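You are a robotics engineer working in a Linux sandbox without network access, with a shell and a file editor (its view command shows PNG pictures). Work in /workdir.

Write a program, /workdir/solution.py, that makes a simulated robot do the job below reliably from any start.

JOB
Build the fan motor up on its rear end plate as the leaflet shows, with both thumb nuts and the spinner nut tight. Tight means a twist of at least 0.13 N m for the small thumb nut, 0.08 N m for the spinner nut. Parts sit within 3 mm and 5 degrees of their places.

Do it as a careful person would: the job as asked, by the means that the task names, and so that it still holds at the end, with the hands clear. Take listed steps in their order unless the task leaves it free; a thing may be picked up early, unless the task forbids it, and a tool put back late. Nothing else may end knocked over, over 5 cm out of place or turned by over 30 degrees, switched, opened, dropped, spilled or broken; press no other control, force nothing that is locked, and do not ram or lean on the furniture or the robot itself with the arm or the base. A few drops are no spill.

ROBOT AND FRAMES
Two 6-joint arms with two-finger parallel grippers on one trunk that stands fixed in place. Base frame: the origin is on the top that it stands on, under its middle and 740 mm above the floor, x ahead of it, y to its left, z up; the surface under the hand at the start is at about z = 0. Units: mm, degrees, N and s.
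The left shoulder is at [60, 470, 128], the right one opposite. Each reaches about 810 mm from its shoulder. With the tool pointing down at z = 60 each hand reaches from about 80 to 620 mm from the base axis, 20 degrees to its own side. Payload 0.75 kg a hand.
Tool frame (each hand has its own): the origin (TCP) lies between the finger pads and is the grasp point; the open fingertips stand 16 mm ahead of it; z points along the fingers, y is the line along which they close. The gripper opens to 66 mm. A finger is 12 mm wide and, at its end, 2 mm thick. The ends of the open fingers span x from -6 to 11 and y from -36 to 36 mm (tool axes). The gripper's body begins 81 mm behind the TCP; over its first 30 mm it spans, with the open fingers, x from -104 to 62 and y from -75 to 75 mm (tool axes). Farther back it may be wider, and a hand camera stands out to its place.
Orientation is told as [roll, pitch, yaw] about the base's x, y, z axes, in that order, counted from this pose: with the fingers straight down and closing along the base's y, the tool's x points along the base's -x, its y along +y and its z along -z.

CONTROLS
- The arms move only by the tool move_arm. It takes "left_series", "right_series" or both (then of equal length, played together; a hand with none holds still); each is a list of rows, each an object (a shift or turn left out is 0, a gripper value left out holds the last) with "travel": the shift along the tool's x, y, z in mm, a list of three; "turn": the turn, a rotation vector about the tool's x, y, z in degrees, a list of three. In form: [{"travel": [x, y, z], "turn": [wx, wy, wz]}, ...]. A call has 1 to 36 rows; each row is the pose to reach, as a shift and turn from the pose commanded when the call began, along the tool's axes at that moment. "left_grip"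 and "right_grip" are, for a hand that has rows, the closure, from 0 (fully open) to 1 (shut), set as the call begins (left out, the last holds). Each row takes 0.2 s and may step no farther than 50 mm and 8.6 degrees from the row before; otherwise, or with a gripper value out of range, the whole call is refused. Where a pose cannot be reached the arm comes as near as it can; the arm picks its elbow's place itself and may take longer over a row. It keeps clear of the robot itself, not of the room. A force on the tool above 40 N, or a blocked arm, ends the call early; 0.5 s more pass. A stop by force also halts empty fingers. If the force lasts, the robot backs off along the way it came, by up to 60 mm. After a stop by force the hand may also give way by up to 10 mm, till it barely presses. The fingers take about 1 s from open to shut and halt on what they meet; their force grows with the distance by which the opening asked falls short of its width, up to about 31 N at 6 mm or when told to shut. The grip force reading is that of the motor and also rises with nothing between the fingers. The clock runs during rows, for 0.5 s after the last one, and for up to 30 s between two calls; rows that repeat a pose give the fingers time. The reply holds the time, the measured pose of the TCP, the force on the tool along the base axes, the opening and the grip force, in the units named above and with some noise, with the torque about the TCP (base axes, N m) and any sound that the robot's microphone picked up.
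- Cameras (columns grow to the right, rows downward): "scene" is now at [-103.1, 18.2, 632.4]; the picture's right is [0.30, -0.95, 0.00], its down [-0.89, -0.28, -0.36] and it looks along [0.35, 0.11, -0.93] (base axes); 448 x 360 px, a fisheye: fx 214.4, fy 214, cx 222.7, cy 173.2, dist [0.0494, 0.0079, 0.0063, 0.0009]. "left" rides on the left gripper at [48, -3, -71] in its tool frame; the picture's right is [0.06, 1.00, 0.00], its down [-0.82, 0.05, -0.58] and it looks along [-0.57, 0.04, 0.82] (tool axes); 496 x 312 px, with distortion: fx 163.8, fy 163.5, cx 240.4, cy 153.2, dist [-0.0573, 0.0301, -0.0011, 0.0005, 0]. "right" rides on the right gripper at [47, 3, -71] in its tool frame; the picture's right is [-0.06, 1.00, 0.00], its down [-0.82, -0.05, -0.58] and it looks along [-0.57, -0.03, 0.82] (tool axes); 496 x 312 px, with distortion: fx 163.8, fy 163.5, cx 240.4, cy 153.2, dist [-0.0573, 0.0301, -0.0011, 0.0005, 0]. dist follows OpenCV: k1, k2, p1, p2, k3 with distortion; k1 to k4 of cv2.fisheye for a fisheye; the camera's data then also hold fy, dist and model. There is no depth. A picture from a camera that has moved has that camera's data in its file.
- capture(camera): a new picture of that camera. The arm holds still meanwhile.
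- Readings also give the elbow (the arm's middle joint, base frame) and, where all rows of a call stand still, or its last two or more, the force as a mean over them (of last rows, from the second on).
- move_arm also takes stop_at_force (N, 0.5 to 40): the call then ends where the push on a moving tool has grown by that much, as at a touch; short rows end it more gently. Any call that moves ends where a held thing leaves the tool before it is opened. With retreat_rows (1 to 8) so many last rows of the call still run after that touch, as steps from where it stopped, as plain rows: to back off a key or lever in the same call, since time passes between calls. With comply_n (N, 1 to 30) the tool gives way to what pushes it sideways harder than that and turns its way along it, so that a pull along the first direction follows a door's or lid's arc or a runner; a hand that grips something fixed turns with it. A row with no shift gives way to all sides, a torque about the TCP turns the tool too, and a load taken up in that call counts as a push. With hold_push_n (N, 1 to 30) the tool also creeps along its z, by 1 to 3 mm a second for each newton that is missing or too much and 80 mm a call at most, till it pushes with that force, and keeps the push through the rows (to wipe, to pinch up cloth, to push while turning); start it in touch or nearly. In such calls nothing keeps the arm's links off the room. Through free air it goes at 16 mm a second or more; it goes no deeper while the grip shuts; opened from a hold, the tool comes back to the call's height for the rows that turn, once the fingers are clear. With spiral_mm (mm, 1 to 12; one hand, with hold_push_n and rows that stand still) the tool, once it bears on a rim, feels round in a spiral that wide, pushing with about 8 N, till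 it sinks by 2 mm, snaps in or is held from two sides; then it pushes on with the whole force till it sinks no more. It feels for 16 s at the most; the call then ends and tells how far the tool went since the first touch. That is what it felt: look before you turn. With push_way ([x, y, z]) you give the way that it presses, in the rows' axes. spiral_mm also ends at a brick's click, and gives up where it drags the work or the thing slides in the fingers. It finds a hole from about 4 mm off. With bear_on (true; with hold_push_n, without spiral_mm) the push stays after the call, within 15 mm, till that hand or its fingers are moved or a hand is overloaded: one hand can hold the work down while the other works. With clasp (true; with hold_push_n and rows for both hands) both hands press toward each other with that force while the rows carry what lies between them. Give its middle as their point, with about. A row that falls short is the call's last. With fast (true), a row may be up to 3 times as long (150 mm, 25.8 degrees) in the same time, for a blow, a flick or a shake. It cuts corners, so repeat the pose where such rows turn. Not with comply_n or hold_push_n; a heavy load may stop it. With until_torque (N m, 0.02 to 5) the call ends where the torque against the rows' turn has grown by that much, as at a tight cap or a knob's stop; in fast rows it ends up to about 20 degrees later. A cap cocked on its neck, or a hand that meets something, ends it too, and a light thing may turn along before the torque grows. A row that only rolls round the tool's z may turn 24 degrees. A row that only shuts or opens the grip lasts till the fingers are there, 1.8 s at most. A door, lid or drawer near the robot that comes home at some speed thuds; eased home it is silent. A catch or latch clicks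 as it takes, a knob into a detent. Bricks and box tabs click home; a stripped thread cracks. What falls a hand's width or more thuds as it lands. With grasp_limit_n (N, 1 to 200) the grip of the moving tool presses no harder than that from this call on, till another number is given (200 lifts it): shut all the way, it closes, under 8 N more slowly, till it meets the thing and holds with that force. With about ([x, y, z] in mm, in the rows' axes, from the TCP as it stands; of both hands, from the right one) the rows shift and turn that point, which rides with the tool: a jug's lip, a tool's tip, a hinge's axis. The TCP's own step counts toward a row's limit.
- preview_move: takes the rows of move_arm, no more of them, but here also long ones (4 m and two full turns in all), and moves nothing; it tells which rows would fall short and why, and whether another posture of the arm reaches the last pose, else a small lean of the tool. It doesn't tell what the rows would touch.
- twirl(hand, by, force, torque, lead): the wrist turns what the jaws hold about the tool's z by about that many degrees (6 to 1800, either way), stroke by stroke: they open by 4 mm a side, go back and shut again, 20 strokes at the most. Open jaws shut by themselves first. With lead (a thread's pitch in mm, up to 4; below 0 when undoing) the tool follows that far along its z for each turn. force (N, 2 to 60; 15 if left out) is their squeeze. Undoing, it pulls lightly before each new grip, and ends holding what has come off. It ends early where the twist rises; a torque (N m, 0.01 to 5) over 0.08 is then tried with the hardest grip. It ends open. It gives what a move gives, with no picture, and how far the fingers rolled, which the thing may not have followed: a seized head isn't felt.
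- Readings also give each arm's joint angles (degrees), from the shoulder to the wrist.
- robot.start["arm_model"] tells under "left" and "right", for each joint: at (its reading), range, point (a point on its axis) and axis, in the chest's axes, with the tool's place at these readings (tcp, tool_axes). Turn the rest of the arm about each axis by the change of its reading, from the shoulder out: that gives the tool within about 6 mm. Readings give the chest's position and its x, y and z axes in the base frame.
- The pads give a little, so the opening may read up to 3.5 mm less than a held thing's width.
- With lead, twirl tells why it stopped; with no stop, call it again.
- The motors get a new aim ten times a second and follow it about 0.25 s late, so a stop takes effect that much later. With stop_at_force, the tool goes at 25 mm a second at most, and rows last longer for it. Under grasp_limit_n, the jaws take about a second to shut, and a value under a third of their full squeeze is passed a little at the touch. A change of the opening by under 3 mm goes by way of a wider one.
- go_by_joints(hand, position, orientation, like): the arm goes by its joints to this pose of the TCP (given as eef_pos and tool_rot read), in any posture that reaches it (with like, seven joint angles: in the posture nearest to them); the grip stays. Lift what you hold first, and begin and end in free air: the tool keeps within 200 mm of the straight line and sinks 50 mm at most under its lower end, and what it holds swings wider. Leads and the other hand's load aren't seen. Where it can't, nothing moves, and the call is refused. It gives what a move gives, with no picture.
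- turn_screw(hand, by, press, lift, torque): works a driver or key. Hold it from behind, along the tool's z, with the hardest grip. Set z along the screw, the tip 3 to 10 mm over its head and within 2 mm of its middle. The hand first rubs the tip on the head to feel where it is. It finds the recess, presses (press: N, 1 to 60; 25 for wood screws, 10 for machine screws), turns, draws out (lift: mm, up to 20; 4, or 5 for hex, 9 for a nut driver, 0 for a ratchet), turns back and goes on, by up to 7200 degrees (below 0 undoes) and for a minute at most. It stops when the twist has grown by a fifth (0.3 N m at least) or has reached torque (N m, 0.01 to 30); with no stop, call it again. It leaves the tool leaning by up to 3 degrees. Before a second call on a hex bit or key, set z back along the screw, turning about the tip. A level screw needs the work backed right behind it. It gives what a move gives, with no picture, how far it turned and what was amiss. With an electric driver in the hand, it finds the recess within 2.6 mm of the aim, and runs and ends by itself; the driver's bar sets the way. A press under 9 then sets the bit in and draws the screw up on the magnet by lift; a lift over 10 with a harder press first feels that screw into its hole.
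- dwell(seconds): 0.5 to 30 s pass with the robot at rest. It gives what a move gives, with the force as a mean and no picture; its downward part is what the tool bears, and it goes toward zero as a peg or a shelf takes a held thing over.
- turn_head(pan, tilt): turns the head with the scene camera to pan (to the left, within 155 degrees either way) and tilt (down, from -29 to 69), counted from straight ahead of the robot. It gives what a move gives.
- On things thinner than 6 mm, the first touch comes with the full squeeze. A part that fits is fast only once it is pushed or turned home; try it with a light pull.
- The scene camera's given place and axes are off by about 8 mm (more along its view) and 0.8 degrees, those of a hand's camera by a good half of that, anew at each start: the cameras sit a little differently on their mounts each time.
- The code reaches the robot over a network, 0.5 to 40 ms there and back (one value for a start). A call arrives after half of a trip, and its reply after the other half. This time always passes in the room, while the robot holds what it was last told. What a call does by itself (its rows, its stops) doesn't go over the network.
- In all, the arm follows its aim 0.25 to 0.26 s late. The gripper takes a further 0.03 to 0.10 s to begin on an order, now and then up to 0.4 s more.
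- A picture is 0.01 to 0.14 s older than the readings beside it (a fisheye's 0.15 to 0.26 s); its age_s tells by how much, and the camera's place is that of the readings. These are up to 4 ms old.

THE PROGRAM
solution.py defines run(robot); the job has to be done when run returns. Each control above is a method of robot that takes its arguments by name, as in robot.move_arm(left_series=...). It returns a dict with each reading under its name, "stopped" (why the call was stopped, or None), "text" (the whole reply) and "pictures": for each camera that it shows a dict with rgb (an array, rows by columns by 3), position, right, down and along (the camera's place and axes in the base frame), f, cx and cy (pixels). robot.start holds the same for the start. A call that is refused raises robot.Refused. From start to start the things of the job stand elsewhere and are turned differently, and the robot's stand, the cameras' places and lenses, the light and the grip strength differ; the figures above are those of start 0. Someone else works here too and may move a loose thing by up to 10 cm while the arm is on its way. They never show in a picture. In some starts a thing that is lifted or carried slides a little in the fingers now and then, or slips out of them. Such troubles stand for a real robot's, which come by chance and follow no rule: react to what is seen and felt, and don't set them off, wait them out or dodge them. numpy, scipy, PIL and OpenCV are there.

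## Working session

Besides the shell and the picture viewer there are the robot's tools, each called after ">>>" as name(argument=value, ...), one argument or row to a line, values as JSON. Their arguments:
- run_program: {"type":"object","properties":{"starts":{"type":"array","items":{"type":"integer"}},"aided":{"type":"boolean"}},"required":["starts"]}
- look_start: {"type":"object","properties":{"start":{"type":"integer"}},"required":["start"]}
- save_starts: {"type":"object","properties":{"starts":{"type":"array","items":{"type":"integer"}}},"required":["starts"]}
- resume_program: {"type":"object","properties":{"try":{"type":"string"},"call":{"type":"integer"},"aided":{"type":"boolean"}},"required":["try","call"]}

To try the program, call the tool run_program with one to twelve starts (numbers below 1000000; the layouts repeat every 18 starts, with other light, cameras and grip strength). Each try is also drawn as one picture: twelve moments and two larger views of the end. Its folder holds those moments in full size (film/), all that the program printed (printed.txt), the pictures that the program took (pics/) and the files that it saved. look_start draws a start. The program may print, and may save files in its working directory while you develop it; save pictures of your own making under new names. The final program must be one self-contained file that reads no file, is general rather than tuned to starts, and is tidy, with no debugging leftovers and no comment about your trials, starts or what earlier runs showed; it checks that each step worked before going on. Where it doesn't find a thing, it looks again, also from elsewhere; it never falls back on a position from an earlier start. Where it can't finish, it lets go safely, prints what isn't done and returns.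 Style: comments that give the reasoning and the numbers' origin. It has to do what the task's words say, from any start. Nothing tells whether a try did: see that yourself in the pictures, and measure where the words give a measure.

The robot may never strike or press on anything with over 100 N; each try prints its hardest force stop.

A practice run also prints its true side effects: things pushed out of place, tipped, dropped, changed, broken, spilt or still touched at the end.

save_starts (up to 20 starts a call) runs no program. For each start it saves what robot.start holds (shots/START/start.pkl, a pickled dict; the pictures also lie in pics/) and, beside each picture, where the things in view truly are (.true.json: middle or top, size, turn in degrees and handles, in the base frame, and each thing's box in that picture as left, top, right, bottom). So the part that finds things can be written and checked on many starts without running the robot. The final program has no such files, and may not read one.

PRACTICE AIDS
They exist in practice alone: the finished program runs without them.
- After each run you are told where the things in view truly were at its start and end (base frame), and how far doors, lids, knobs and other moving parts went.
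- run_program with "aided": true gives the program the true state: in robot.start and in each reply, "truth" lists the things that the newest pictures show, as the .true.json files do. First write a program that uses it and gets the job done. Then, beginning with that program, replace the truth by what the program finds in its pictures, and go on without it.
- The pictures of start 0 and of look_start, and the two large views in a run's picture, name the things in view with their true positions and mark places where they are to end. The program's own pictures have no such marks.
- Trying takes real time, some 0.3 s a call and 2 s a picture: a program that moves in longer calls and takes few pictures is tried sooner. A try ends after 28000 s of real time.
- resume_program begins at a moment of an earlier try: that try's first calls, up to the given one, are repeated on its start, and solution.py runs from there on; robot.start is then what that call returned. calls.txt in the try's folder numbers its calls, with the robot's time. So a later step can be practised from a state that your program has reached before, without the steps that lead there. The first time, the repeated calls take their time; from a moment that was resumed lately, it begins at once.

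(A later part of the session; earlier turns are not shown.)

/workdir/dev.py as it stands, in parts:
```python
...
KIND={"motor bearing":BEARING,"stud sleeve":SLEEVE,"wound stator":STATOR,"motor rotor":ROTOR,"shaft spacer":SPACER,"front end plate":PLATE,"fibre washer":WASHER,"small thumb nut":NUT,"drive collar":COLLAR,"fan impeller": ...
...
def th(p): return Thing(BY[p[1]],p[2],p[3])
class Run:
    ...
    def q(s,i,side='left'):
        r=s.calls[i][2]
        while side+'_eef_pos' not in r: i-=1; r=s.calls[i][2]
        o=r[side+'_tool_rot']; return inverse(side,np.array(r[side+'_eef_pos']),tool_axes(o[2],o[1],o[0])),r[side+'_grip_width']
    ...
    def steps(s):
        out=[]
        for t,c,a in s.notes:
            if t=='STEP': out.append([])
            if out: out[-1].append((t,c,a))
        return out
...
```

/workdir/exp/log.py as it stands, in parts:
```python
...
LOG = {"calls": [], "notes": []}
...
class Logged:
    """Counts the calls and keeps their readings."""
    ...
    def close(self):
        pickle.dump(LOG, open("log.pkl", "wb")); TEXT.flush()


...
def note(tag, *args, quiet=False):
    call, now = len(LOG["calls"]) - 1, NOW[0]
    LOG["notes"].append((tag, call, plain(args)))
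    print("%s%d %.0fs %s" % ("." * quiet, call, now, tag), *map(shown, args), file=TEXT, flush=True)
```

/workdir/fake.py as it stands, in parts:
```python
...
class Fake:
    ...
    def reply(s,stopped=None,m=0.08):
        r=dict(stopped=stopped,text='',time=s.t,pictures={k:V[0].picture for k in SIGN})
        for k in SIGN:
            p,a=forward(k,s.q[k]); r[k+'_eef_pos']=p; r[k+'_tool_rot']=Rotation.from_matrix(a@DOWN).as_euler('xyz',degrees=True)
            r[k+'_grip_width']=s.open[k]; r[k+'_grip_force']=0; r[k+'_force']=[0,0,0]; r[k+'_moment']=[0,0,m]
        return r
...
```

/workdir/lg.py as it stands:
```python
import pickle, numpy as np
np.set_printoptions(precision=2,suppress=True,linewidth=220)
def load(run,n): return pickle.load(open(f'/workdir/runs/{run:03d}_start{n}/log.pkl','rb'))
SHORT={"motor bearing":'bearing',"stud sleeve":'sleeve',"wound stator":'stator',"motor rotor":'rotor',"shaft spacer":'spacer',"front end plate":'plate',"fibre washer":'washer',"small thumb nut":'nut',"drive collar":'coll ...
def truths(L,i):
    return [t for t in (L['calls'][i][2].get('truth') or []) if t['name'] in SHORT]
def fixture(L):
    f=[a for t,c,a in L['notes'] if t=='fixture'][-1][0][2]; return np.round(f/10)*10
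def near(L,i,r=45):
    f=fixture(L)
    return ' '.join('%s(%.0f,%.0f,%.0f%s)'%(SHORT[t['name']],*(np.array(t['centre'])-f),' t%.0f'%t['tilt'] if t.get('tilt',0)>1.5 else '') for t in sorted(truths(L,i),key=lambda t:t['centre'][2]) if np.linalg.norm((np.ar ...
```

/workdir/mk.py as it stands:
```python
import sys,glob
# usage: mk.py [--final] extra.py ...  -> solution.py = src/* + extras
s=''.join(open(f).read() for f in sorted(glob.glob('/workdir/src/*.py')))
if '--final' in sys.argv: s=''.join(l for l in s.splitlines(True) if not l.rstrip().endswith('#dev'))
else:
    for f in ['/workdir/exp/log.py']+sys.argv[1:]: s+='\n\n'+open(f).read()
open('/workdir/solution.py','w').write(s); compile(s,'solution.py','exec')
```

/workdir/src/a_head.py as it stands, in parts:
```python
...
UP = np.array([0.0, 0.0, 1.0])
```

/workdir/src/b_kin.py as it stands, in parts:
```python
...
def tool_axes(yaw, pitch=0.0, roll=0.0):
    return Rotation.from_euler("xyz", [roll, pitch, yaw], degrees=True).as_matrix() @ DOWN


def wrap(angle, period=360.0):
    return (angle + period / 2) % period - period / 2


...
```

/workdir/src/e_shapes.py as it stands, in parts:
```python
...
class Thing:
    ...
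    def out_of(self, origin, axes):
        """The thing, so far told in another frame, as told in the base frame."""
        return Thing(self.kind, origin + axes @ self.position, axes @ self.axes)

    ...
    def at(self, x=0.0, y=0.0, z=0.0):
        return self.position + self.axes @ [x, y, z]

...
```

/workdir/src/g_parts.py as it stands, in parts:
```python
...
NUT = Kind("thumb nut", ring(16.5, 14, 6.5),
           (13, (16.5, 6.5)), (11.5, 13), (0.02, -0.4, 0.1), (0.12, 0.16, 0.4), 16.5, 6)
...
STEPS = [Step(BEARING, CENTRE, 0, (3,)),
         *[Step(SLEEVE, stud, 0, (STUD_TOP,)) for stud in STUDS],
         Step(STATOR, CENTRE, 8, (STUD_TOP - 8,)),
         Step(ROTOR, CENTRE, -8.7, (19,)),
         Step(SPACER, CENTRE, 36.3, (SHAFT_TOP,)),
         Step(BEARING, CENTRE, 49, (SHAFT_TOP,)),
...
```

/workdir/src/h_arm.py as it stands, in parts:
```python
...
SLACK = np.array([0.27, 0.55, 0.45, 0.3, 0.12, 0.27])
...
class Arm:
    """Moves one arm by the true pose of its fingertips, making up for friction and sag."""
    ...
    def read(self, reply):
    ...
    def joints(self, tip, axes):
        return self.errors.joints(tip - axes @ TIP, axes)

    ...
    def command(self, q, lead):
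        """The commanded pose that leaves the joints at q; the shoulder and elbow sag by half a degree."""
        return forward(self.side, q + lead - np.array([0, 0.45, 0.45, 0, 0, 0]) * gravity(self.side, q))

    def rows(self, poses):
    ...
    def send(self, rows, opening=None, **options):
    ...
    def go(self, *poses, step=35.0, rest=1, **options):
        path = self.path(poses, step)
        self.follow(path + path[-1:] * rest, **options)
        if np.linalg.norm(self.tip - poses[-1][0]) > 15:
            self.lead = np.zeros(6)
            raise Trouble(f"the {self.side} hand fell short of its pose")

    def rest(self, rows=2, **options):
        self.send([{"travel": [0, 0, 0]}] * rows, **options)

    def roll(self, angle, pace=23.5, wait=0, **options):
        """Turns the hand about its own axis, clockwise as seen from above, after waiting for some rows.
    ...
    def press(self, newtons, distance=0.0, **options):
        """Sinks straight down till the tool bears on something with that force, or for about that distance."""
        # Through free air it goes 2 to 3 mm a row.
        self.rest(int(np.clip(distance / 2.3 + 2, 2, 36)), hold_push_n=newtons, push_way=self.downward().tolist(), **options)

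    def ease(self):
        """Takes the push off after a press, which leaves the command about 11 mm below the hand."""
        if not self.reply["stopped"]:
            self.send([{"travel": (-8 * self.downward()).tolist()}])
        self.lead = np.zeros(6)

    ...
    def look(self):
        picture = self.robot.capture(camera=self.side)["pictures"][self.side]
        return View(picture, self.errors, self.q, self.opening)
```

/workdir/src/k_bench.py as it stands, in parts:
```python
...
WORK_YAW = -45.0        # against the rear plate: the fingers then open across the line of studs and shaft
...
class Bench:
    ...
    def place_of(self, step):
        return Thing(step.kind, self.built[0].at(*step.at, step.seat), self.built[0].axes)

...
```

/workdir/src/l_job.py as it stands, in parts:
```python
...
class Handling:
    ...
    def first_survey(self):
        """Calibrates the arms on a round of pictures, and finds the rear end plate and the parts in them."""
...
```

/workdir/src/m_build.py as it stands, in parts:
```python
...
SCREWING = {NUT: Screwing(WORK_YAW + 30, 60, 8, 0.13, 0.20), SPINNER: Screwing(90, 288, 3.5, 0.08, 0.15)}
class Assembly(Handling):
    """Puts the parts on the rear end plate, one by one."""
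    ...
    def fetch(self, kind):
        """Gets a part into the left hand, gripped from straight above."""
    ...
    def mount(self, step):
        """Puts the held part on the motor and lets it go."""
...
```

```bash
cd /workdir && cat > t19.py <<'E'
from dev import *
run=int(sys.argv[1]); what=sys.argv[2]; lim=int(sys.argv[3])
for n in map(int,sys.argv[4:]):
    R=Run(run,n); held=None
    for k,st in enumerate(R.steps()):
        if what not in st[0][2][0]: continue
        step=STEPS[k]; name=[a for a,b in KIND.items() if b is step.kind][0]; print('start',n,'step',k); cnt=0
        for t,c,a in st:
            if t=='held':
                held=th(a[0]); held.position=held.position+a[1]
            if t in('over','press','spiral','at seat','shut') and cnt<lim:
                cnt+=1
                tip,ax=R.tip(c); post=R.true+np.r_[step.at,0]
                ts=sorted([x for x in R.calls[c][2].get('truth') or [] if x['name']==name],key=lambda x:np.linalg.norm(np.array(x['centre'])-tip))
                if t=='shut': print('  shut tips above foot %.1f'%(tip[2]-ts[0]['foot_top_z'][0]) if ts else '',a[0],a[1]); continue
                b=held.out_of(tip,ax).position-R.fix.at(*step.at)
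                fl=lambda v:np.r_[(v@ax)[:2],v[2]].round(1)
                print('  ',c,t,'believed',fl(b),'true',ts and fl(np.array(ts[0]['centre'])-post-UP*ts[0]['size'][2]/2),ts and ts[0]['tilt'],'F',R.calls[c][2]['left_force'])
E
python t19.py 23 washer 6 0 2 8 16 6
```

```text
start 0 step 10
  shut tips above foot -0.8 [-0.24  0.27  0.54] 14.2
   577 over believed [-0.2  1.2 74.7] true [-0.4  0.6 76. ] 0 F [1.1, -0.2, 2.5]
   578 press believed [-1.6  0.7 60.7] true [-0.7  0.4 61. ] 0 F [0.1, 0.5, 5.1]
   579 press believed [-1.6  0.7 60.7] true [-0.7  0.4 62. ] 0 F [0.1, 0.2, 4.7]
   580 spiral believed [-1.5  0.6 60.3] true [-1.6  0.2 61. ] 1 F [0.8, 3.2, 8.2]
   581 press believed [-1.6  0.5 60.3] true [-1.6  0.2 61. ] 1 F [1.0, 3.9, 5.1]
start 0 step 11
  shut tips above foot -2.1 [-0.62 -0.76 -0.72] 14.0
   606 over believed [ 0.1  0.1 74.6] true [ 0.5 -0.2 76. ] 1 F [1.1, 0.0, 1.7]
   607 press believed [-0.2  0.1 65.6] true [-0.4 -0.9 67. ] 1 F [0.7, 0.6, 4.7]
   608 press believed [ 0.2  0.4 64.5] true [ 0.6 -0.1 66. ] 1 F [0.5, -0.7, 2.6]
   609 spiral believed [-0.6 -0.2 59.8] true [-0.2 -0.5 61. ] 2 F [2.1, -10.0, 6.3]
   610 press believed [-0.6 -0.2 59.8] true [-0.2 -0.5 61. ] 2 F [2.9, -10.3, 4.5]
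start 2 step 10
  shut tips above foot -3.1 [-1.04  0.68 -1.6 ] 14.4
   448 over believed [-0.5 -0.1 74.5] true [-1.  -0.6 74. ] 0 F [7.2, -9.4, 0.6]
   449 press believed [-1.  -0.5 67.3] true [-1.3 -1.4 67. ] 1 F [5.2, -5.6, 4.9]
   450 press believed [-1.2 -0.1 67. ] true [-1.4 -1.4 67. ] 1 F [2.6, -0.1, 2.7]
   451 spiral believed [-1.5  0.2 60.7] true [-1.8 -0.2 61. ] 2 F [-2.9, 4.6, -0.6]
   452 press believed [-2.3  0.  60.5] true [-2.1 -0.3 61. ] 2 F [2.0, -1.3, 10.3]
start 2 step 11
  shut tips above foot 2.7 [-1.4   5.02  1.72] 14.0
   537 over believed [ 0.9 -0.5 74.7] true [ 0.8 -1.7 76. ] 1 F [0.3, 0.3, 1.2]
   538 press believed [ 0.  -0.7 65.2] true [-0.2 -0.9 67. ] 3 F [2.0, 0.6, 1.8]
   539 press believed [ 0.  -0.5 64.9] true [-0.2 -0.9 67. ] 3 F [1.4, 0.9, 4.1]
   540 spiral believed [ 0.  -0.  54.8] true [ 0.3 -0.2 57. ] 0 F [0.8, -0.2, 3.3]
   541 press believed [-0.2 -0.1 54.8] true [ 0.2 -0.2 57. ] 0 F [0.6, -1.9, 5.1]
start 8 step 10
  shut tips above foot -1.3 [ 0.24 -0.33  0.2 ] 14.0
   429 over believed [ 1.7 -0.1 74.6] true [ 1.4 -1.6 73. ] 0 F [0.4, 0.4, 2.6]
   430 press believed [ 0.4  0.6 63.5] true [-0.2 -0.1 62. ] 0 F [1.2, -0.1, 2.2]
   431 press believed [-0.2  0.7 58.4] true [-0.5 -0.1 57. ] 0 F [3.3, -1.8, 10.9]Traceback (most recent call last):
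  File "/workdir/t19.py", line 18, in <module>
    print('  ',c,t,'believed',fl(b),'true',ts and fl(np.array(ts[0]['centre'])-post-UP*ts[0]['size'][2]/2),ts and ts[0]['tilt'],'F',R.calls[c][2]['left_force'])
                                                                                                                                    ~~~~~~~~~~~~~^^^^^^^^^^^^^^
KeyError: 'left_force'
```

```bash
cd /workdir && sed -i "s/,'F',R.calls\[c\]\[2\]\['left_force'\])/,'F',R.calls[c][2].get('left_force'),[(x['centre'][:2]-R.true[:2],x['tilt']) for x in R.calls[c][2].get('truth') or [] if x['name']=='motor rotor'])/" t19.py && python t19.py 23 collar 5 0 2 8; python t19.py 23 impeller 4 0 2 8; python t19.py 23 spacer 4 8 0 6
```

```text
start 0 step 14
  shut tips above foot 1.1 [-0.74  0.35 -1.73] 17.0
   1673 over believed [  1.6   0.3 122.7] true [  1.8   0.2 123.5] 0 F [1.3, 0.4, 2.7] [(array([0., 0.]), 1)]
   1674 press believed [  2.3   0.2 116.9] true [  2.6  -0.5 117.5] 0 F [0.3, 0.4, 5.4] [(array([0., 0.]), 1)]
   1675 press believed [  2.8   0.2 116.9] true [  3.5   0.2 117.5] 0 F [-0.7, 2.5, 3.6] [(array([0., 0.]), 1)]
   1676 spiral believed [-0.6  0.3 78.7] true [ 0.5 -0.1 79.5] 1 F [-0.2, -2.0, 4.3] [(array([1., 0.]), 1)]
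start 2 step 14
  shut tips above foot 229.2 [-0.23  0.09 -0.52] 16.6
   1279 press believed [ 59.5 387.2 196.1] true [128.1 -22.4 -29.5] 1 F [1.1, -0.8, 0.7] [(array([0., 0.]), 0)]
  shut tips above foot 1.9 [-3.57 -1.36 -0.71] 16.7
   1301 over believed [  3.9  -0.7 122.4] true [  4.3  -1.5 123.5] 0 F [4.8, -7.9, 1.4] [(array([0., 0.]), 0)]
   1302 press believed [  1.8  -2.  116.5] true [  2.7  -3.4 117.5] 1 F [4.9, -6.1, 5.8] [(array([0., 0.]), 0)]
start 8 step 14
  shut tips above foot 229.1 [ 0.39 -0.41 -0.58] 16.9
   1109 press believed [ 61.5 337.4 197.2] true [ 150.3 -153.7  -29.5] 0 F [0.1, -1.4, 0.1] [(array([0., 0.]), 0)]
  shut tips above foot 3.1 [-6.57 -2.59  0.27] 16.9
   1131 over believed [  1.7   1.1 122.5] true [  3.3  -1.2 124.5] 0 F [1.3, -0.8, 2.9] [(array([0., 0.]), 0)]
   1132 press believed [  3.    0.6 116.1] true [  4.7  -1.2 117.5] 0 F [-0.6, 0.6, 4.0] [(array([0., 0.]), 0)]
start 0 step 15
  shut tips above foot 15.7 [-1.44  0.99 -1.37] 28.8
   1701 press believed [160.5 240.7 -30.7] true [161.1 239.9 -30. ] 0 F [0.5, -0.7, 2.7] [(array([0., 0.]), 1)]
  shut tips above foot 17.3 [-0.36 -0.61  0.02] 29.1
   1721 over believed [  3.9   1.8 122.6] true [  4.8   1.4 123. ] 1 F [4.3, -6.7, 1.7] [(array([0., 0.]), 1)]
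start 2 step 15
  shut tips above foot 17.9 [-1.38 -0.1   0.23] 28.7
   1348 press believed [-22.9 360.7 -31. ] true [-25.2 359.7 -29. ] 1 F [1.3, 0.3, 2.8] [(array([0., 0.]), 0)]
  shut tips above foot 17.3 [-0.4   0.02  0.19] 28.6
   1366 over believed [  3.9   2.2 122.7] true [  2.8   0.8 122. ] 0 F [4.5, -7.0, 1.9] [(array([0., 0.]), 0)]
start 8 step 15
  shut tips above foot 232.4 [-0.5   2.32  0.8 ] 28.8
   1174 press believed [ 65.2 339.4 185. ] true [ 169.2 -152.6  -30. ] 1 F [1.0, -1.1, 1.0] [(array([0., 0.]), 0)]
  shut tips above foot 16.3 [-2.35  0.27 -1.77] 28.8
   1196 over believed [ -2.2   1.6 123.1] true [ -0.9   0.4 125. ] 1 F [4.8, -6.8, 1.5] [(array([0., 0.]), 0)]
start 8 step 5
  shut tips above foot 5.3 [-1.22  0.43 -0.71] 13.0
   241 over believed [ -3.1   3.1 121. ] true [ -2.6   1.7 119.5] 0 F [-0.8, 1.2, 0.2] [(array([0., 0.]), 0)]
   242 press believed [ -5.2   1.3 119.6] true [ -4.8  -0.1 117.5] 0 F [1.3, -3.2, 10.2] [(array([ 0., -1.]), 1)]
   243 press believed [ -2.4   1.7 119.8] true [ -2.4   0.1 117.5] 0 F [-0.4, 1.0, 3.1] [(array([0., 0.]), 1)]
start 0 step 5
  shut tips above foot 3.9 [-0.92  0.17 -2.12] 12.8
   366 over believed [ -2.    0.7 123.9] true [ -2.    0.6 124.5] 0 F [1.2, -0.5, 2.5] [(array([0., 0.]), 0)]
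   367 press believed [-1.2 -0.1 44.7] true [-1.3 -0.  45.5] 0 F [0.9, 0.3, 2.5] [(array([ 1., -1.]), 2)]
   368 press believed [-1.4 -0.3 34.9] true [-1.3 -0.  36.5] 1 F [0.0, 0.0, 12.4] [(array([ 1., -1.]), 1)]
start 6 step 5
  shut tips above foot 5.7 [-0.78  0.03 -0.33] 12.8
   320 over believed [  0.8   1.3 122.9] true [  1.2   0.4 122.5] 0 F [5.4, -7.4, 2.2] [(array([0., 0.]), 0)]
   321 press believed [-0.9 -1.8 54.3] true [ 0.2 -1.9 54.5] 1 F [0.5, 0.4, 1.6] [(array([-1.,  0.]), 2)]
   322 press believed [-1.8 -0.9 35.6] true [-1.  -1.7 36.5] 1 F [1.6, -1.0, 10.5] [(array([ 0., -1.]), 1)]
```

```bash
cd /workdir && cat exp/short.py
cat > exp/nut.py <<'E'
def run(robot):
    robot = Logged(robot)
    job = Assembly(robot)
    try:
        nut_experiment(job, robot)
    except Exception:
        note("CRASH", traceback.format_exc()); print(traceback.format_exc()[-500:])
    finally:
        robot.close()


def settle2(self, tip, axes, tolerance=0.7, tries=5, rise=7.0):
    goal = self.joints(tip, axes)
    above = self.joints(tip + rise * UP, axes)
    way = np.where([0, 0, 0, 0, 1, 0], np.sign(goal - above), 1)
    above = goal - way * np.maximum(way * (goal - above), [0.2, 0.4, 0.4, 0.6, 0.4, 0.8])
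    for attempt in range(tries):
        poses = [self.command(above, -way * SLACK)] * 2
        poses += [self.command(goal + (above - goal) * left, way * SLACK) for left in (0.75, 0.5, 0.25, 0, 0)]
        self.send(self.rows(poses))
        self.lead = way * SLACK - (self.q - goal) * (0.5 if attempt else 0.3)
        off = self.tip - tip
        if np.hypot(off[0], off[1]) < tolerance and abs(off[2]) < 2 * tolerance:
            break
    return off


def nut_experiment(job, robot):
    job.first_survey()
    arm, bench = job.left, job.bench
    fx = bench.built[0]
    axes = fx.axes @ tool_axes(WORK_YAW)
    rng = np.random.default_rng(1)
    for trial in range(24):
        z, S, D = (128, 84)[trial % 2], trial // 2 % 2, trial // 4 % 3
        tip = fx.at(z=z)
        arm.go((tip + 14 * UP + np.r_[rng.normal(0, 3, 2), 0], axes), opening=10, rest=1)
        c0 = len(LOG["calls"])
        off = (Arm.settle, settle2)[S](arm, tip, axes)
        t0, f0, q0, n = arm.tip.copy(), arm.reply["left_force"], arm.q.copy(), len(LOG["calls"]) - c0
        if D == 0:
            arm.press(2, 3)
        else:
            goal = arm.joints(t0 - 7 * UP, arm.axes)
            count = (0, 4, 8)[D]
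            arm.send(arm.rows([arm.command(q0 + (goal - q0) * min(i, count) / count, arm.lead) for i in range(1, count + 2)]))
        note("drift", z, S, D, n, off, arm.tip - t0, f0, arm.reply["left_force"], arm.q - q0)
        if D == 0:
            arm.lead = np.zeros(6)
    step = STEPS[12]
    job.fetch(NUT)
    job.mount(step)
    place = bench.place_of(step)

    def true():
        ts = [t for t in arm.reply.get("truth") or [] if t["name"] == "small thumb nut" and np.linalg.norm(np.array(t["centre"][:2]) - place.position[:2]) < 10]
        return (ts[0]["yaw"], ts[0]["centre"][2]) if ts else (np.nan, np.nan)

    def regrip(tips, yaw, dx=0.0):
        SCREWING[NUT].tips = tips
        ax = fx.axes @ tool_axes(yaw)
        job.regrip(step, ax)

    total, last = 0, None
    for stroke in range(60):
        regrip(8, -15)
        if stroke == 0:
            arm.look(); arm.rest(1)
        last = true()[0]
        push = {"hold_push_n": 3} if stroke < 4 else {}
        m = arm.roll(60, pace=12, wait=2, opening=8, **push)
        turned = -wrap(true()[0] - last)
        total += turned
        note("stroke", stroke, m, true(), turned, total, arm.tip - place.position, quiet=True)
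        if push:
            arm.ease()
        if stroke >= 33 and true()[1] <= 96 or turned < 40 and stroke > 20:
            break

    def steps(tag, tips, yaw=-15, size=3.0, count=18, **options):
        regrip(tips, yaw)
        arm.look()
        idle = [arm.roll(np.sign(size) * 1.2) for _ in range(5)][1:]
        arm.rest(1, opening=0)
        y0, out, t0 = true()[0], [], arm.tip - place.position
        for _ in range(count):
            m = arm.roll(size, **options)
            out.append((m - np.mean(idle), -wrap(true()[0] - y0), arm.opening, *arm.reply["left_force"]))
        out = np.array(out)
        note("steps", tag, tips, y0, t0, arm.tip - place.position, np.mean(idle), arm.reply["left_grip_force"], "\n   ", out[:, 0].round(2), "\n   ", out[:, 1], "\n   ", out[-1, 2:], out)
        return out[-1, 1]

    def smooth(tag, tips, limit, pace, yaw=-15, sweep=56):
        regrip(tips, yaw)
        arm.roll(2)
        arm.rest(1, opening=0)
        y0, q0 = true()[0], arm.q[5]
        m = arm.roll(sweep, pace=pace, until_torque=limit)
        note("smooth", tag, tips, limit, pace, y0, -wrap(true()[0] - y0), q0 - arm.q[5], m, arm.reply["stopped"])

    for _ in range(5):
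        if steps("in", 8) < 10:
            break
    for tips in (4, 1, 1, -7):
        steps("deep", tips)
    steps("radial", 1, 75)
    for limit in (0.12, 0.16, 0.2):
        smooth("slow", 1, limit, 2.0)
    regrip(1, -15)
    y0 = true()[0]
    arm.read(robot.twirl(hand="left", by=60, force=60, torque=0.25, lead=1.0))
    note("twirl", y0, true(), LOG["calls"][-1][3], arm.tip - place.position)
    arm.lead = np.zeros(6)
    arm.go((place.at(z=30), arm.axes), opening=30, rest=2)
    steps("undo", 1, -75, -3.0)
    steps("undo", 1, -75, -3.0, 8)
    for limit, pace in ((0.1, 2.0), (0.14, 2.0), (0.18, 2.0), (0.25, 2.0), (0.25, 8.0), (0.25, 23.0)):
        smooth("again", 1, limit, pace)
    steps("last", 1)
    arm.rest(3, opening=30)
    arm.go((place.at(z=60), arm.axes))
E
python mk.py exp/nut.py && cat fake.py | head -70
```

```text
_attempt = Assembly.attempt
def attempt(self, step):
    if step is STEPS[1]:
        raise KeyboardInterrupt
    _attempt(self, step)
def run_short(robot, run=run):
    try: run(robot)
    except KeyboardInterrupt: pickle.dump(LOG, open("log.pkl", "wb"))
Assembly.attempt = attempt
run = run_short
"""Kinematic stand-in for the robot: tests control flow and planning."""
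import os,sys
exec(open('/workdir/dev.py').read())
n=int(sys.argv[1]); os.makedirs(f'/tmp/fake{n}',exist_ok=True); os.chdir(f'/tmp/fake{n}')
exec(open('/workdir/exp/log.py').read())
V,ERR,PTS=survey(n)
cache=f'/workdir/exp/fk{n}.pkl'
if not os.path.exists(cache):
    found=find(Patch(V,*TABLE),[FIXTURE]+[s.kind for s in STEPS],{},[],[])
    pickle.dump([(t.kind.name,t.position,t.axes,m) for t,m in found.items()],open(cache,'wb'))
BY={k.name:k for k in KINDS}
FOUND={Thing(BY[k],p,a):m for k,p,a,m in pickle.load(open(cache,'rb'))}
class Refused(Exception): pass
class Fake:
    Refused=Refused
    def __init__(s):
        st=start(n); s.cmd={}; s.open={'left':66.,'right':66.}; s.t=0; s.q={}; s.worst={}; s.turned=0
        for k in SIGN:
            r=st[k+'_tool_rot']; s.cmd[k]=(np.array(st[k+'_eef_pos']),tool_axes(r[2],r[1],r[0])); s.q[k]=inverse(k,*s.cmd[k])
        s.start=s.reply()
    def reply(s,stopped=None,m=0.08):
        r=dict(stopped=stopped,text='',time=s.t,pictures={k:V[0].picture for k in SIGN})
        for k in SIGN:
            p,a=forward(k,s.q[k]); r[k+'_eef_pos']=p; r[k+'_tool_rot']=Rotation.from_matrix(a@DOWN).as_euler('xyz',degrees=True)
            r[k+'_grip_width']=s.open[k]; r[k+'_grip_force']=0; r[k+'_force']=[0,0,0]; r[k+'_moment']=[0,0,m]
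        return r
    def capture(s,camera): return s.reply()
    def to(s,k,p,a):
        q=inverse(k,p,a); q=q+np.array([0,.45,.45,0,0,0])*gravity(k,q)
        if abs(q[5])>175 or q[4]>128 or q[2]<12: print('LIMIT',k,q,LOG['notes'][-1][0])
        s.q[k]=np.clip(s.q[k],q-SLACK,q+SLACK)
    def move_arm(s,**o):
        k='left' if 'left_series' in o else 'right'; rows=o[k+'_series']; arm=JOB.arms[k]; p0,a0=s.cmd[k]; last=np.zeros(6); stopped=None; m=.08
        if not 0<len(rows)<=36: raise Refused('rows %d'%len(rows))
        if k+'_grip' in o:
            w=66*(1-o[k+'_grip']); s.open[k]=w
            if not(k=='right' and STEP[0] and STEP[0].kind is SPINNER and JOB.brought): s.open[k]=max(w,TARGET[0].width-.5)
        things=[t for t in JOB.bench.things() if t is not TARGET[1]]; cloud=np.vstack([OWN_PARTS,JOB.bench.tall]+[t.cloud() for t in things])
        for r in rows:
            row=np.r_[r.get('travel',[0,0,0]),r.get('turn',[0,0,0])]; d=turn_between(turn(last[3:]),turn(row[3:]))
            if np.linalg.norm(row[:3]-last[:3])>50 or np.linalg.norm(d)>(24 if not row[:5].any() else 8.6): raise Refused('step %s %s'%(row,last))
            last=row; s.cmd[k]=(p0+a0@row[:3],a0@turn(row[3:])); s.to(k,*s.cmd[k]); s.t+=.2
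            p,a=arm.errors.tool(s.q[k]); c=clearance(p+a@TIP,a,s.open[k],cloud)
            if c<1:
                key=(STEP[0].kind.name if STEP[0] else '',[x[0] for x in LOG['notes']][-1] if LOG['notes'] else '',k); s.worst[key]=min(s.worst.get(key,9),round(c,1))
        s.t+=.5
        if 'hold_push_n' in o and 'push_way' in o and arm.held:
            for i in range(len(rows)*5):
                p,a=arm.errors.tool(s.q[k]); h=arm.held.out_of(p+a@TIP,a); st=STEP[0]
                floor=30+st.seat+st.thread if np.linalg.norm((h.position-JOB.bench.built[0].position)[:2])<40 else min(h.kind.feet) if arm.held else 0
                if h.position[2]<floor+max(0,-h.kind.grip): break
                s.cmd[k]=(s.cmd[k][0]+.5*a0@o['push_way'],s.cmd[k][1]); s.to(k,*s.cmd[k])
        if 'hold_push_n' in o: s.cmd[k]=(s.cmd[k][0]-8*UP,s.cmd[k][1])
        if STEP[0] and STEP[0].thread and last[5]>0 and not last[:5].any() and s.open[k]<STEP[0].kind.width:
            s.turned+=last[5]; over=s.turned-STEP[0].thread/.8*360
            if over>16 and 'until_torque' in o: stopped='torque'; s.turned-=over-16
            else: m+=.005*max(over,0)
        if LOG['notes'] and LOG['notes'][-1][0]=='started' and STEP[0].kind is SPINNER and len(rows)>3: s.q[k]=arm.q
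        return s.reply(stopped,m)
STEP=[None]; TARGET=[SLEEVE,None]
def fit(t,*a,**k): return t,.6
def search(t,*a,**k): return t,.6
def colour_misfit(*a): return 1.
def blade_gap(*a): return np.random.uniform(-36,36)
Bench.missing=lambda s,v:[]
_ar=across_rail
def across_rail(views,t): return _ar(V,t)
class Calibration:
    def __init__(s,v,e): s.points=PTS
    def add_landmarks(s,t): pass
```

>>> run_program(
  starts=[19,22,25,27],
  aided=true,
)

```text
start 19: the program ran to its end; ended at 1039 s after 644 calls; force stops 1, the hardest at 40 N; side effects: fm nut0 is still touched; picture: runs/024_start19/film.png
truly, at the start (base frame, mm): motor bearing middle [256.0, 190.0, 21.0], turned -78.0 degrees; motor bearing middle [246.0, 243.0, 21.0], turned -78.0 degrees; stud sleeve middle [293.0, -113.0, 8.0], turned 32.0 degrees; stud sleeve middle [171.0, -12.0, 8.0], turned 135.0 degrees; stud sleeve middle [403.0, 63.0, 8.0], turned -2.0 degrees; wound stator middle [233.0, 408.0, 18.0], turned 82.0 degrees; motor rotor middle [172.0, 173.0, 64.0], turned -126.0 degrees; shaft spacer middle [460.0, 46.0, 7.0], turned 66.0 degrees; front end plate middle [244.0, 116.0, 9.0], turned -172.0 degrees; fibre washer middle [449.0, 275.0, 18.0], turned -118.0 degrees; fibre washer middle [418.0, 292.0, 18.0], turned -118.0 degrees; drive collar middle [182.0, -146.0, 5.0], turned 83.0 degrees; fan impeller middle [392.0, -91.0, 11.0], turned 106.0 degrees; small thumb nut middle [236.0, 23.0, 7.0], turned 53.0 degrees; small thumb nut middle [218.0, -117.0, 7.0], turned -163.0 degrees; spinner nut middle [113.0, -5.0, 12.0], turned -34.0 degrees
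truly, at the end (base frame, mm): stud sleeve middle [293.0, -113.0, 8.0], turned 32.0 degrees; stud sleeve middle [171.0, -12.0, 8.0], turned 135.0 degrees; stud sleeve middle [403.0, 63.0, 8.0], turned -2.0 degrees; wound stator middle [233.0, 408.0, 18.0], turned 82.0 degrees; motor rotor middle [172.0, 173.0, 64.0], turned -126.0 degrees; shaft spacer middle [460.0, 46.0, 7.0], turned 66.0 degrees; front end plate middle [244.0, 116.0, 9.0], turned -172.0 degrees; fibre washer middle [449.0, 275.0, 18.0], turned -118.0 degrees; drive collar middle [182.0, -146.0, 5.0], turned 83.0 degrees; fan impeller middle [392.0, -91.0, 11.0], turned 106.0 degrees; small thumb nut middle [333.0, 57.0, 96.0], turned 116.0 degrees; small thumb nut middle [218.0, -117.0, 7.0], turned -163.0 degrees; spinner nut middle [113.0, -5.0, 12.0], turned -34.0 degrees; rotor block middle [275.0, -45.0, 13.0], turned -90.0 degrees; bearing rest middle [251.0, 217.0, 9.0], turned -78.0 degrees; parts rest middle [410.0, 240.0, 9.0], turned -118.0 degrees
^^^^^^^^^^^^^^^^^^^^^^^^^^^^^^^^^^^^^^^^^^^^^^
  File "solution.py", line 824, in roll
    self.send([{"turn": [0, 0, float(step)]} for step in steps], **options)
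    ~~~~~~~~~^^^^^^^^^^^^^^^^^^^^^^^^^^^^^^^^^^^^^^^^^^^^^^^^^^^^^^^^^^^^^^
  File "solution.py", line 777, in send
    raise Trouble(self.reply["stopped"])
<run_path>.Trouble: stopped in row 1 (left hand): the force on the tool passed its limit at 40 N (the readings are from after the stop); the commanded pose is now the measured one

start 22: the program ran to its end; ended at 4 s after 1 calls; force stops 0; side effects: none; picture: runs/024_start22/film.png
truly, at the start (base frame, mm): motor bearing middle [269.0, 239.0, 21.0], turned -103.0 degrees; motor bearing middle [281.0, 292.0, 21.0], turned -103.0 degrees; stud sleeve middle [326.0, 187.0, 8.0], turned 74.0 degrees; stud sleeve middle [341.0, 278.0, 8.0], turned 139.0 degrees; stud sleeve middle [272.0, 167.0, 8.0], turned 2.0 degrees; wound stator middle [215.0, 112.0, 18.0], turned 167.0 degrees; motor rotor middle [102.0, 52.0, 64.0], turned -39.0 degrees; shaft spacer middle [212.0, 253.0, 7.0], turned 17.0 degrees; front end plate middle [420.0, 116.0, 10.0], turned -83.0 degrees; fibre washer middle [397.0, 254.0, 18.0], turned -92.0 degrees; drive collar middle [142.0, 122.0, 5.0], turned -132.0 degrees; fan impeller middle [404.0, -61.0, 11.0], turned 105.0 degrees; small thumb nut middle [299.0, -170.0, 7.0], turned -2.0 degrees; small thumb nut middle [262.0, -165.0, 7.0], turned -44.0 degrees; spinner nut middle [206.0, 45.0, 12.0], turned -7.0 degrees; rotor block middle [275.0, -45.0, 13.0], turned -90.0 degrees
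truly, at the end (base frame, mm): motor bearing middle [269.0, 239.0, 21.0], turned -103.0 degrees; motor bearing middle [281.0, 292.0, 21.0], turned -103.0 degrees; stud sleeve middle [326.0, 187.0, 8.0], turned 74.0 degrees; stud sleeve middle [341.0, 278.0, 8.0], turned 139.0 degrees; stud sleeve middle [272.0, 167.0, 8.0], turned 2.0 degrees; wound stator middle [215.0, 112.0, 18.0], turned 167.0 degrees; motor rotor middle [102.0, 52.0, 64.0], turned -39.0 degrees; shaft spacer middle [212.0, 253.0, 7.0], turned 17.0 degrees; front end plate middle [420.0, 116.0, 10.0], turned -83.0 degrees; fibre washer middle [433.0, 253.0, 18.0], turned -92.0 degrees; fibre washer middle [397.0, 254.0, 18.0], turned -92.0 degrees; drive collar middle [142.0, 122.0, 5.0], turned -132.0 degrees; fan impeller middle [404.0, -61.0, 11.0], turned 105.0 degrees; small thumb nut middle [299.0, -170.0, 7.0], turned -2.0 degrees; small thumb nut middle [262.0, -165.0, 7.0], turned -44.0 degrees; spinner nut middle [206.0, 45.0, 12.0], turned -7.0 degrees
^^^^^^^^^^^^^^^^^^^^^^^^^^^^^^^^
  File "solution.py", line 810, in go
    self.follow(path + path[-1:] * rest, **options)
    ~~~~~~~~~~~^^^^^^^^^^^^^^^^^^^^^^^^^^^^^^^^^^^^
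  File "solution.py", line 787, in follow
    self.send(self.rows(poses), **options)
    ~~~~~~~~~^^^^^^^^^^^^^^^^^^^^^^^^^^^^^
  File "solution.py", line 777, in send
    raise Trouble(self.reply["stopped"])
<run_path>.Trouble: stopped in row 16 (right hand): the arm was blocked; the commanded pose is now the measured one

start 25: the program ran to its end; ended at 1002 s after 633 calls; force stops 1, the hardest at 42 N; side effects: none; picture: runs/024_start25/film.png
truly, at the start (base frame, mm): motor bearing middle [246.0, 190.0, 21.0], turned -89.0 degrees; motor bearing middle [245.0, 244.0, 21.0], turned -89.0 degrees; stud sleeve middle [228.0, 301.0, 8.0], turned -26.0 degrees; stud sleeve middle [389.0, 43.0, 8.0], turned 127.0 degrees; wound stator middle [364.0, 397.0, 18.0], turned -53.0 degrees; motor rotor middle [310.0, -189.0, 64.0], turned -125.0 degrees; front end plate middle [201.0, 98.0, 5.0], turned 71.0 degrees; fibre washer middle [386.0, 292.0, 18.0], turned -82.0 degrees; fibre washer middle [350.0, 287.0, 18.0], turned -82.0 degrees; drive collar middle [434.0, 39.0, 5.0], turned 180.0 degrees; fan impeller middle [395.0, -62.0, 11.0], turned -73.0 degrees; small thumb nut middle [416.0, 109.0, 7.0], turned -105.0 degrees; small thumb nut middle [294.0, 182.0, 7.0], turned 112.0 degrees; spinner nut middle [485.0, -192.0, 12.0], turned 34.0 degrees; wide wedge middle [297.0, -296.0, 26.0], turned -90.0 degrees; stator leaflet middle [559.0, -490.0, 133.0], turned -90.0 degrees
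truly, at the end (base frame, mm): stud sleeve middle [389.0, 43.0, 8.0], turned 127.0 degrees; wound stator middle [364.0, 397.0, 18.0], turned -53.0 degrees; motor rotor middle [310.0, -189.0, 64.0], turned -125.0 degrees; front end plate middle [201.0, 98.0, 5.0], turned 71.0 degrees; drive collar middle [434.0, 39.0, 5.0], turned 180.0 degrees; fan impeller middle [395.0, -62.0, 11.0], turned -73.0 degrees; small thumb nut middle [416.0, 109.0, 7.0], turned -105.0 degrees; small thumb nut middle [333.0, 57.0, 96.0], turned 143.0 degrees; spinner nut middle [485.0, -192.0, 12.0], turned 34.0 degrees; rotor block middle [275.0, -45.0, 13.0], turned -90.0 degrees; bearing rest middle [245.0, 217.0, 9.0], turned -89.0 degrees; parts rest middle [375.0, 240.0, 9.0], turned -82.0 degrees; wide wedge middle [261.0, -334.0, 26.0], turned -90.0 degrees; wide wedge middle [297.0, -334.0, 26.0], turned -90.0 degrees; wide wedge middle [333.0, -334.0, 26.0], turned -90.0 degrees; wide wedge middle [261.0, -296.0, 26.0], turned -90.0 degrees
ution.py", line 1949, in steps
    arm.rest(1, opening=0)
    ~~~~~~~~^^^^^^^^^^^^^^
  File "solution.py", line 816, in rest
    self.send([{"travel": [0, 0, 0]}] * rows, **options)
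    ~~~~~~~~~^^^^^^^^^^^^^^^^^^^^^^^^^^^^^^^^^^^^^^^^^^^
  File "solution.py", line 777, in send
    raise Trouble(self.reply["stopped"])
<run_path>.Trouble: stopped in row 1 (left hand): the force on the tool passed its limit at 42 N (the readings are from after the stop); the commanded pose is now the measured one

start 27: the program ran to its end; ended at 1162 s after 712 calls; force stops 0; side effects: none; picture: runs/024_start27/film.png
truly, at the start (base frame, mm): motor bearing middle [336.0, 159.0, 21.0], turned -93.0 degrees; motor bearing middle [339.0, 213.0, 21.0], turned -93.0 degrees; stud sleeve middle [194.0, 53.0, 8.0], turned 18.0 degrees; stud sleeve middle [239.0, 246.0, 8.0], turned 147.0 degrees; stud sleeve middle [278.0, 264.0, 8.0], turned 122.0 degrees; wound stator middle [139.0, 130.0, 18.0], turned 169.0 degrees; motor rotor middle [246.0, 88.0, 64.0], turned -133.0 degrees; shaft spacer middle [363.0, 61.0, 7.0], turned -114.0 degrees; front end plate middle [442.0, 264.0, 23.0], turned 113.0 degrees; drive collar middle [131.0, 36.0, 5.0], turned 74.0 degrees; fan impeller middle [389.0, -45.0, 11.0], turned -89.0 degrees; small thumb nut middle [246.0, 157.0, 7.0], turned 146.0 degrees; small thumb nut middle [460.0, 90.0, 7.0], turned -58.0 degrees; spinner nut middle [147.0, -191.0, 12.0], turned -163.0 degrees; rotor block middle [275.0, -45.0, 13.0], turned -90.0 degrees; bearing rest middle [338.0, 186.0, 9.0], turned -93.0 degrees
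truly, at the end (base frame, mm): motor bearing middle [336.0, 159.0, 21.0], turned -93.0 degrees; motor bearing middle [339.0, 213.0, 21.0], turned -93.0 degrees; stud sleeve middle [194.0, 53.0, 8.0], turned 18.0 degrees; stud sleeve middle [278.0, 264.0, 8.0], turned 122.0 degrees; wound stator middle [139.0, 130.0, 18.0], turned 169.0 degrees; motor rotor middle [246.0, 88.0, 64.0], turned -133.0 degrees; shaft spacer middle [363.0, 61.0, 7.0], turned -114.0 degrees; front end plate middle [442.0, 264.0, 23.0], turned 113.0 degrees; fan impeller middle [389.0, -45.0, 11.0], turned -89.0 degrees; small thumb nut middle [333.0, 57.0, 96.0], turned -19.0 degrees; small thumb nut middle [460.0, 90.0, 7.0], turned -58.0 degrees; spinner nut middle [147.0, -191.0, 12.0], turned -163.0 degrees; rotor block middle [275.0, -45.0, 13.0], turned -90.0 degrees; bearing rest middle [338.0, 186.0, 9.0], turned -93.0 degrees; wide wedge middle [261.0, -334.0, 26.0], turned -90.0 degrees; wide wedge middle [297.0, -334.0, 26.0], turned -90.0 degrees
```

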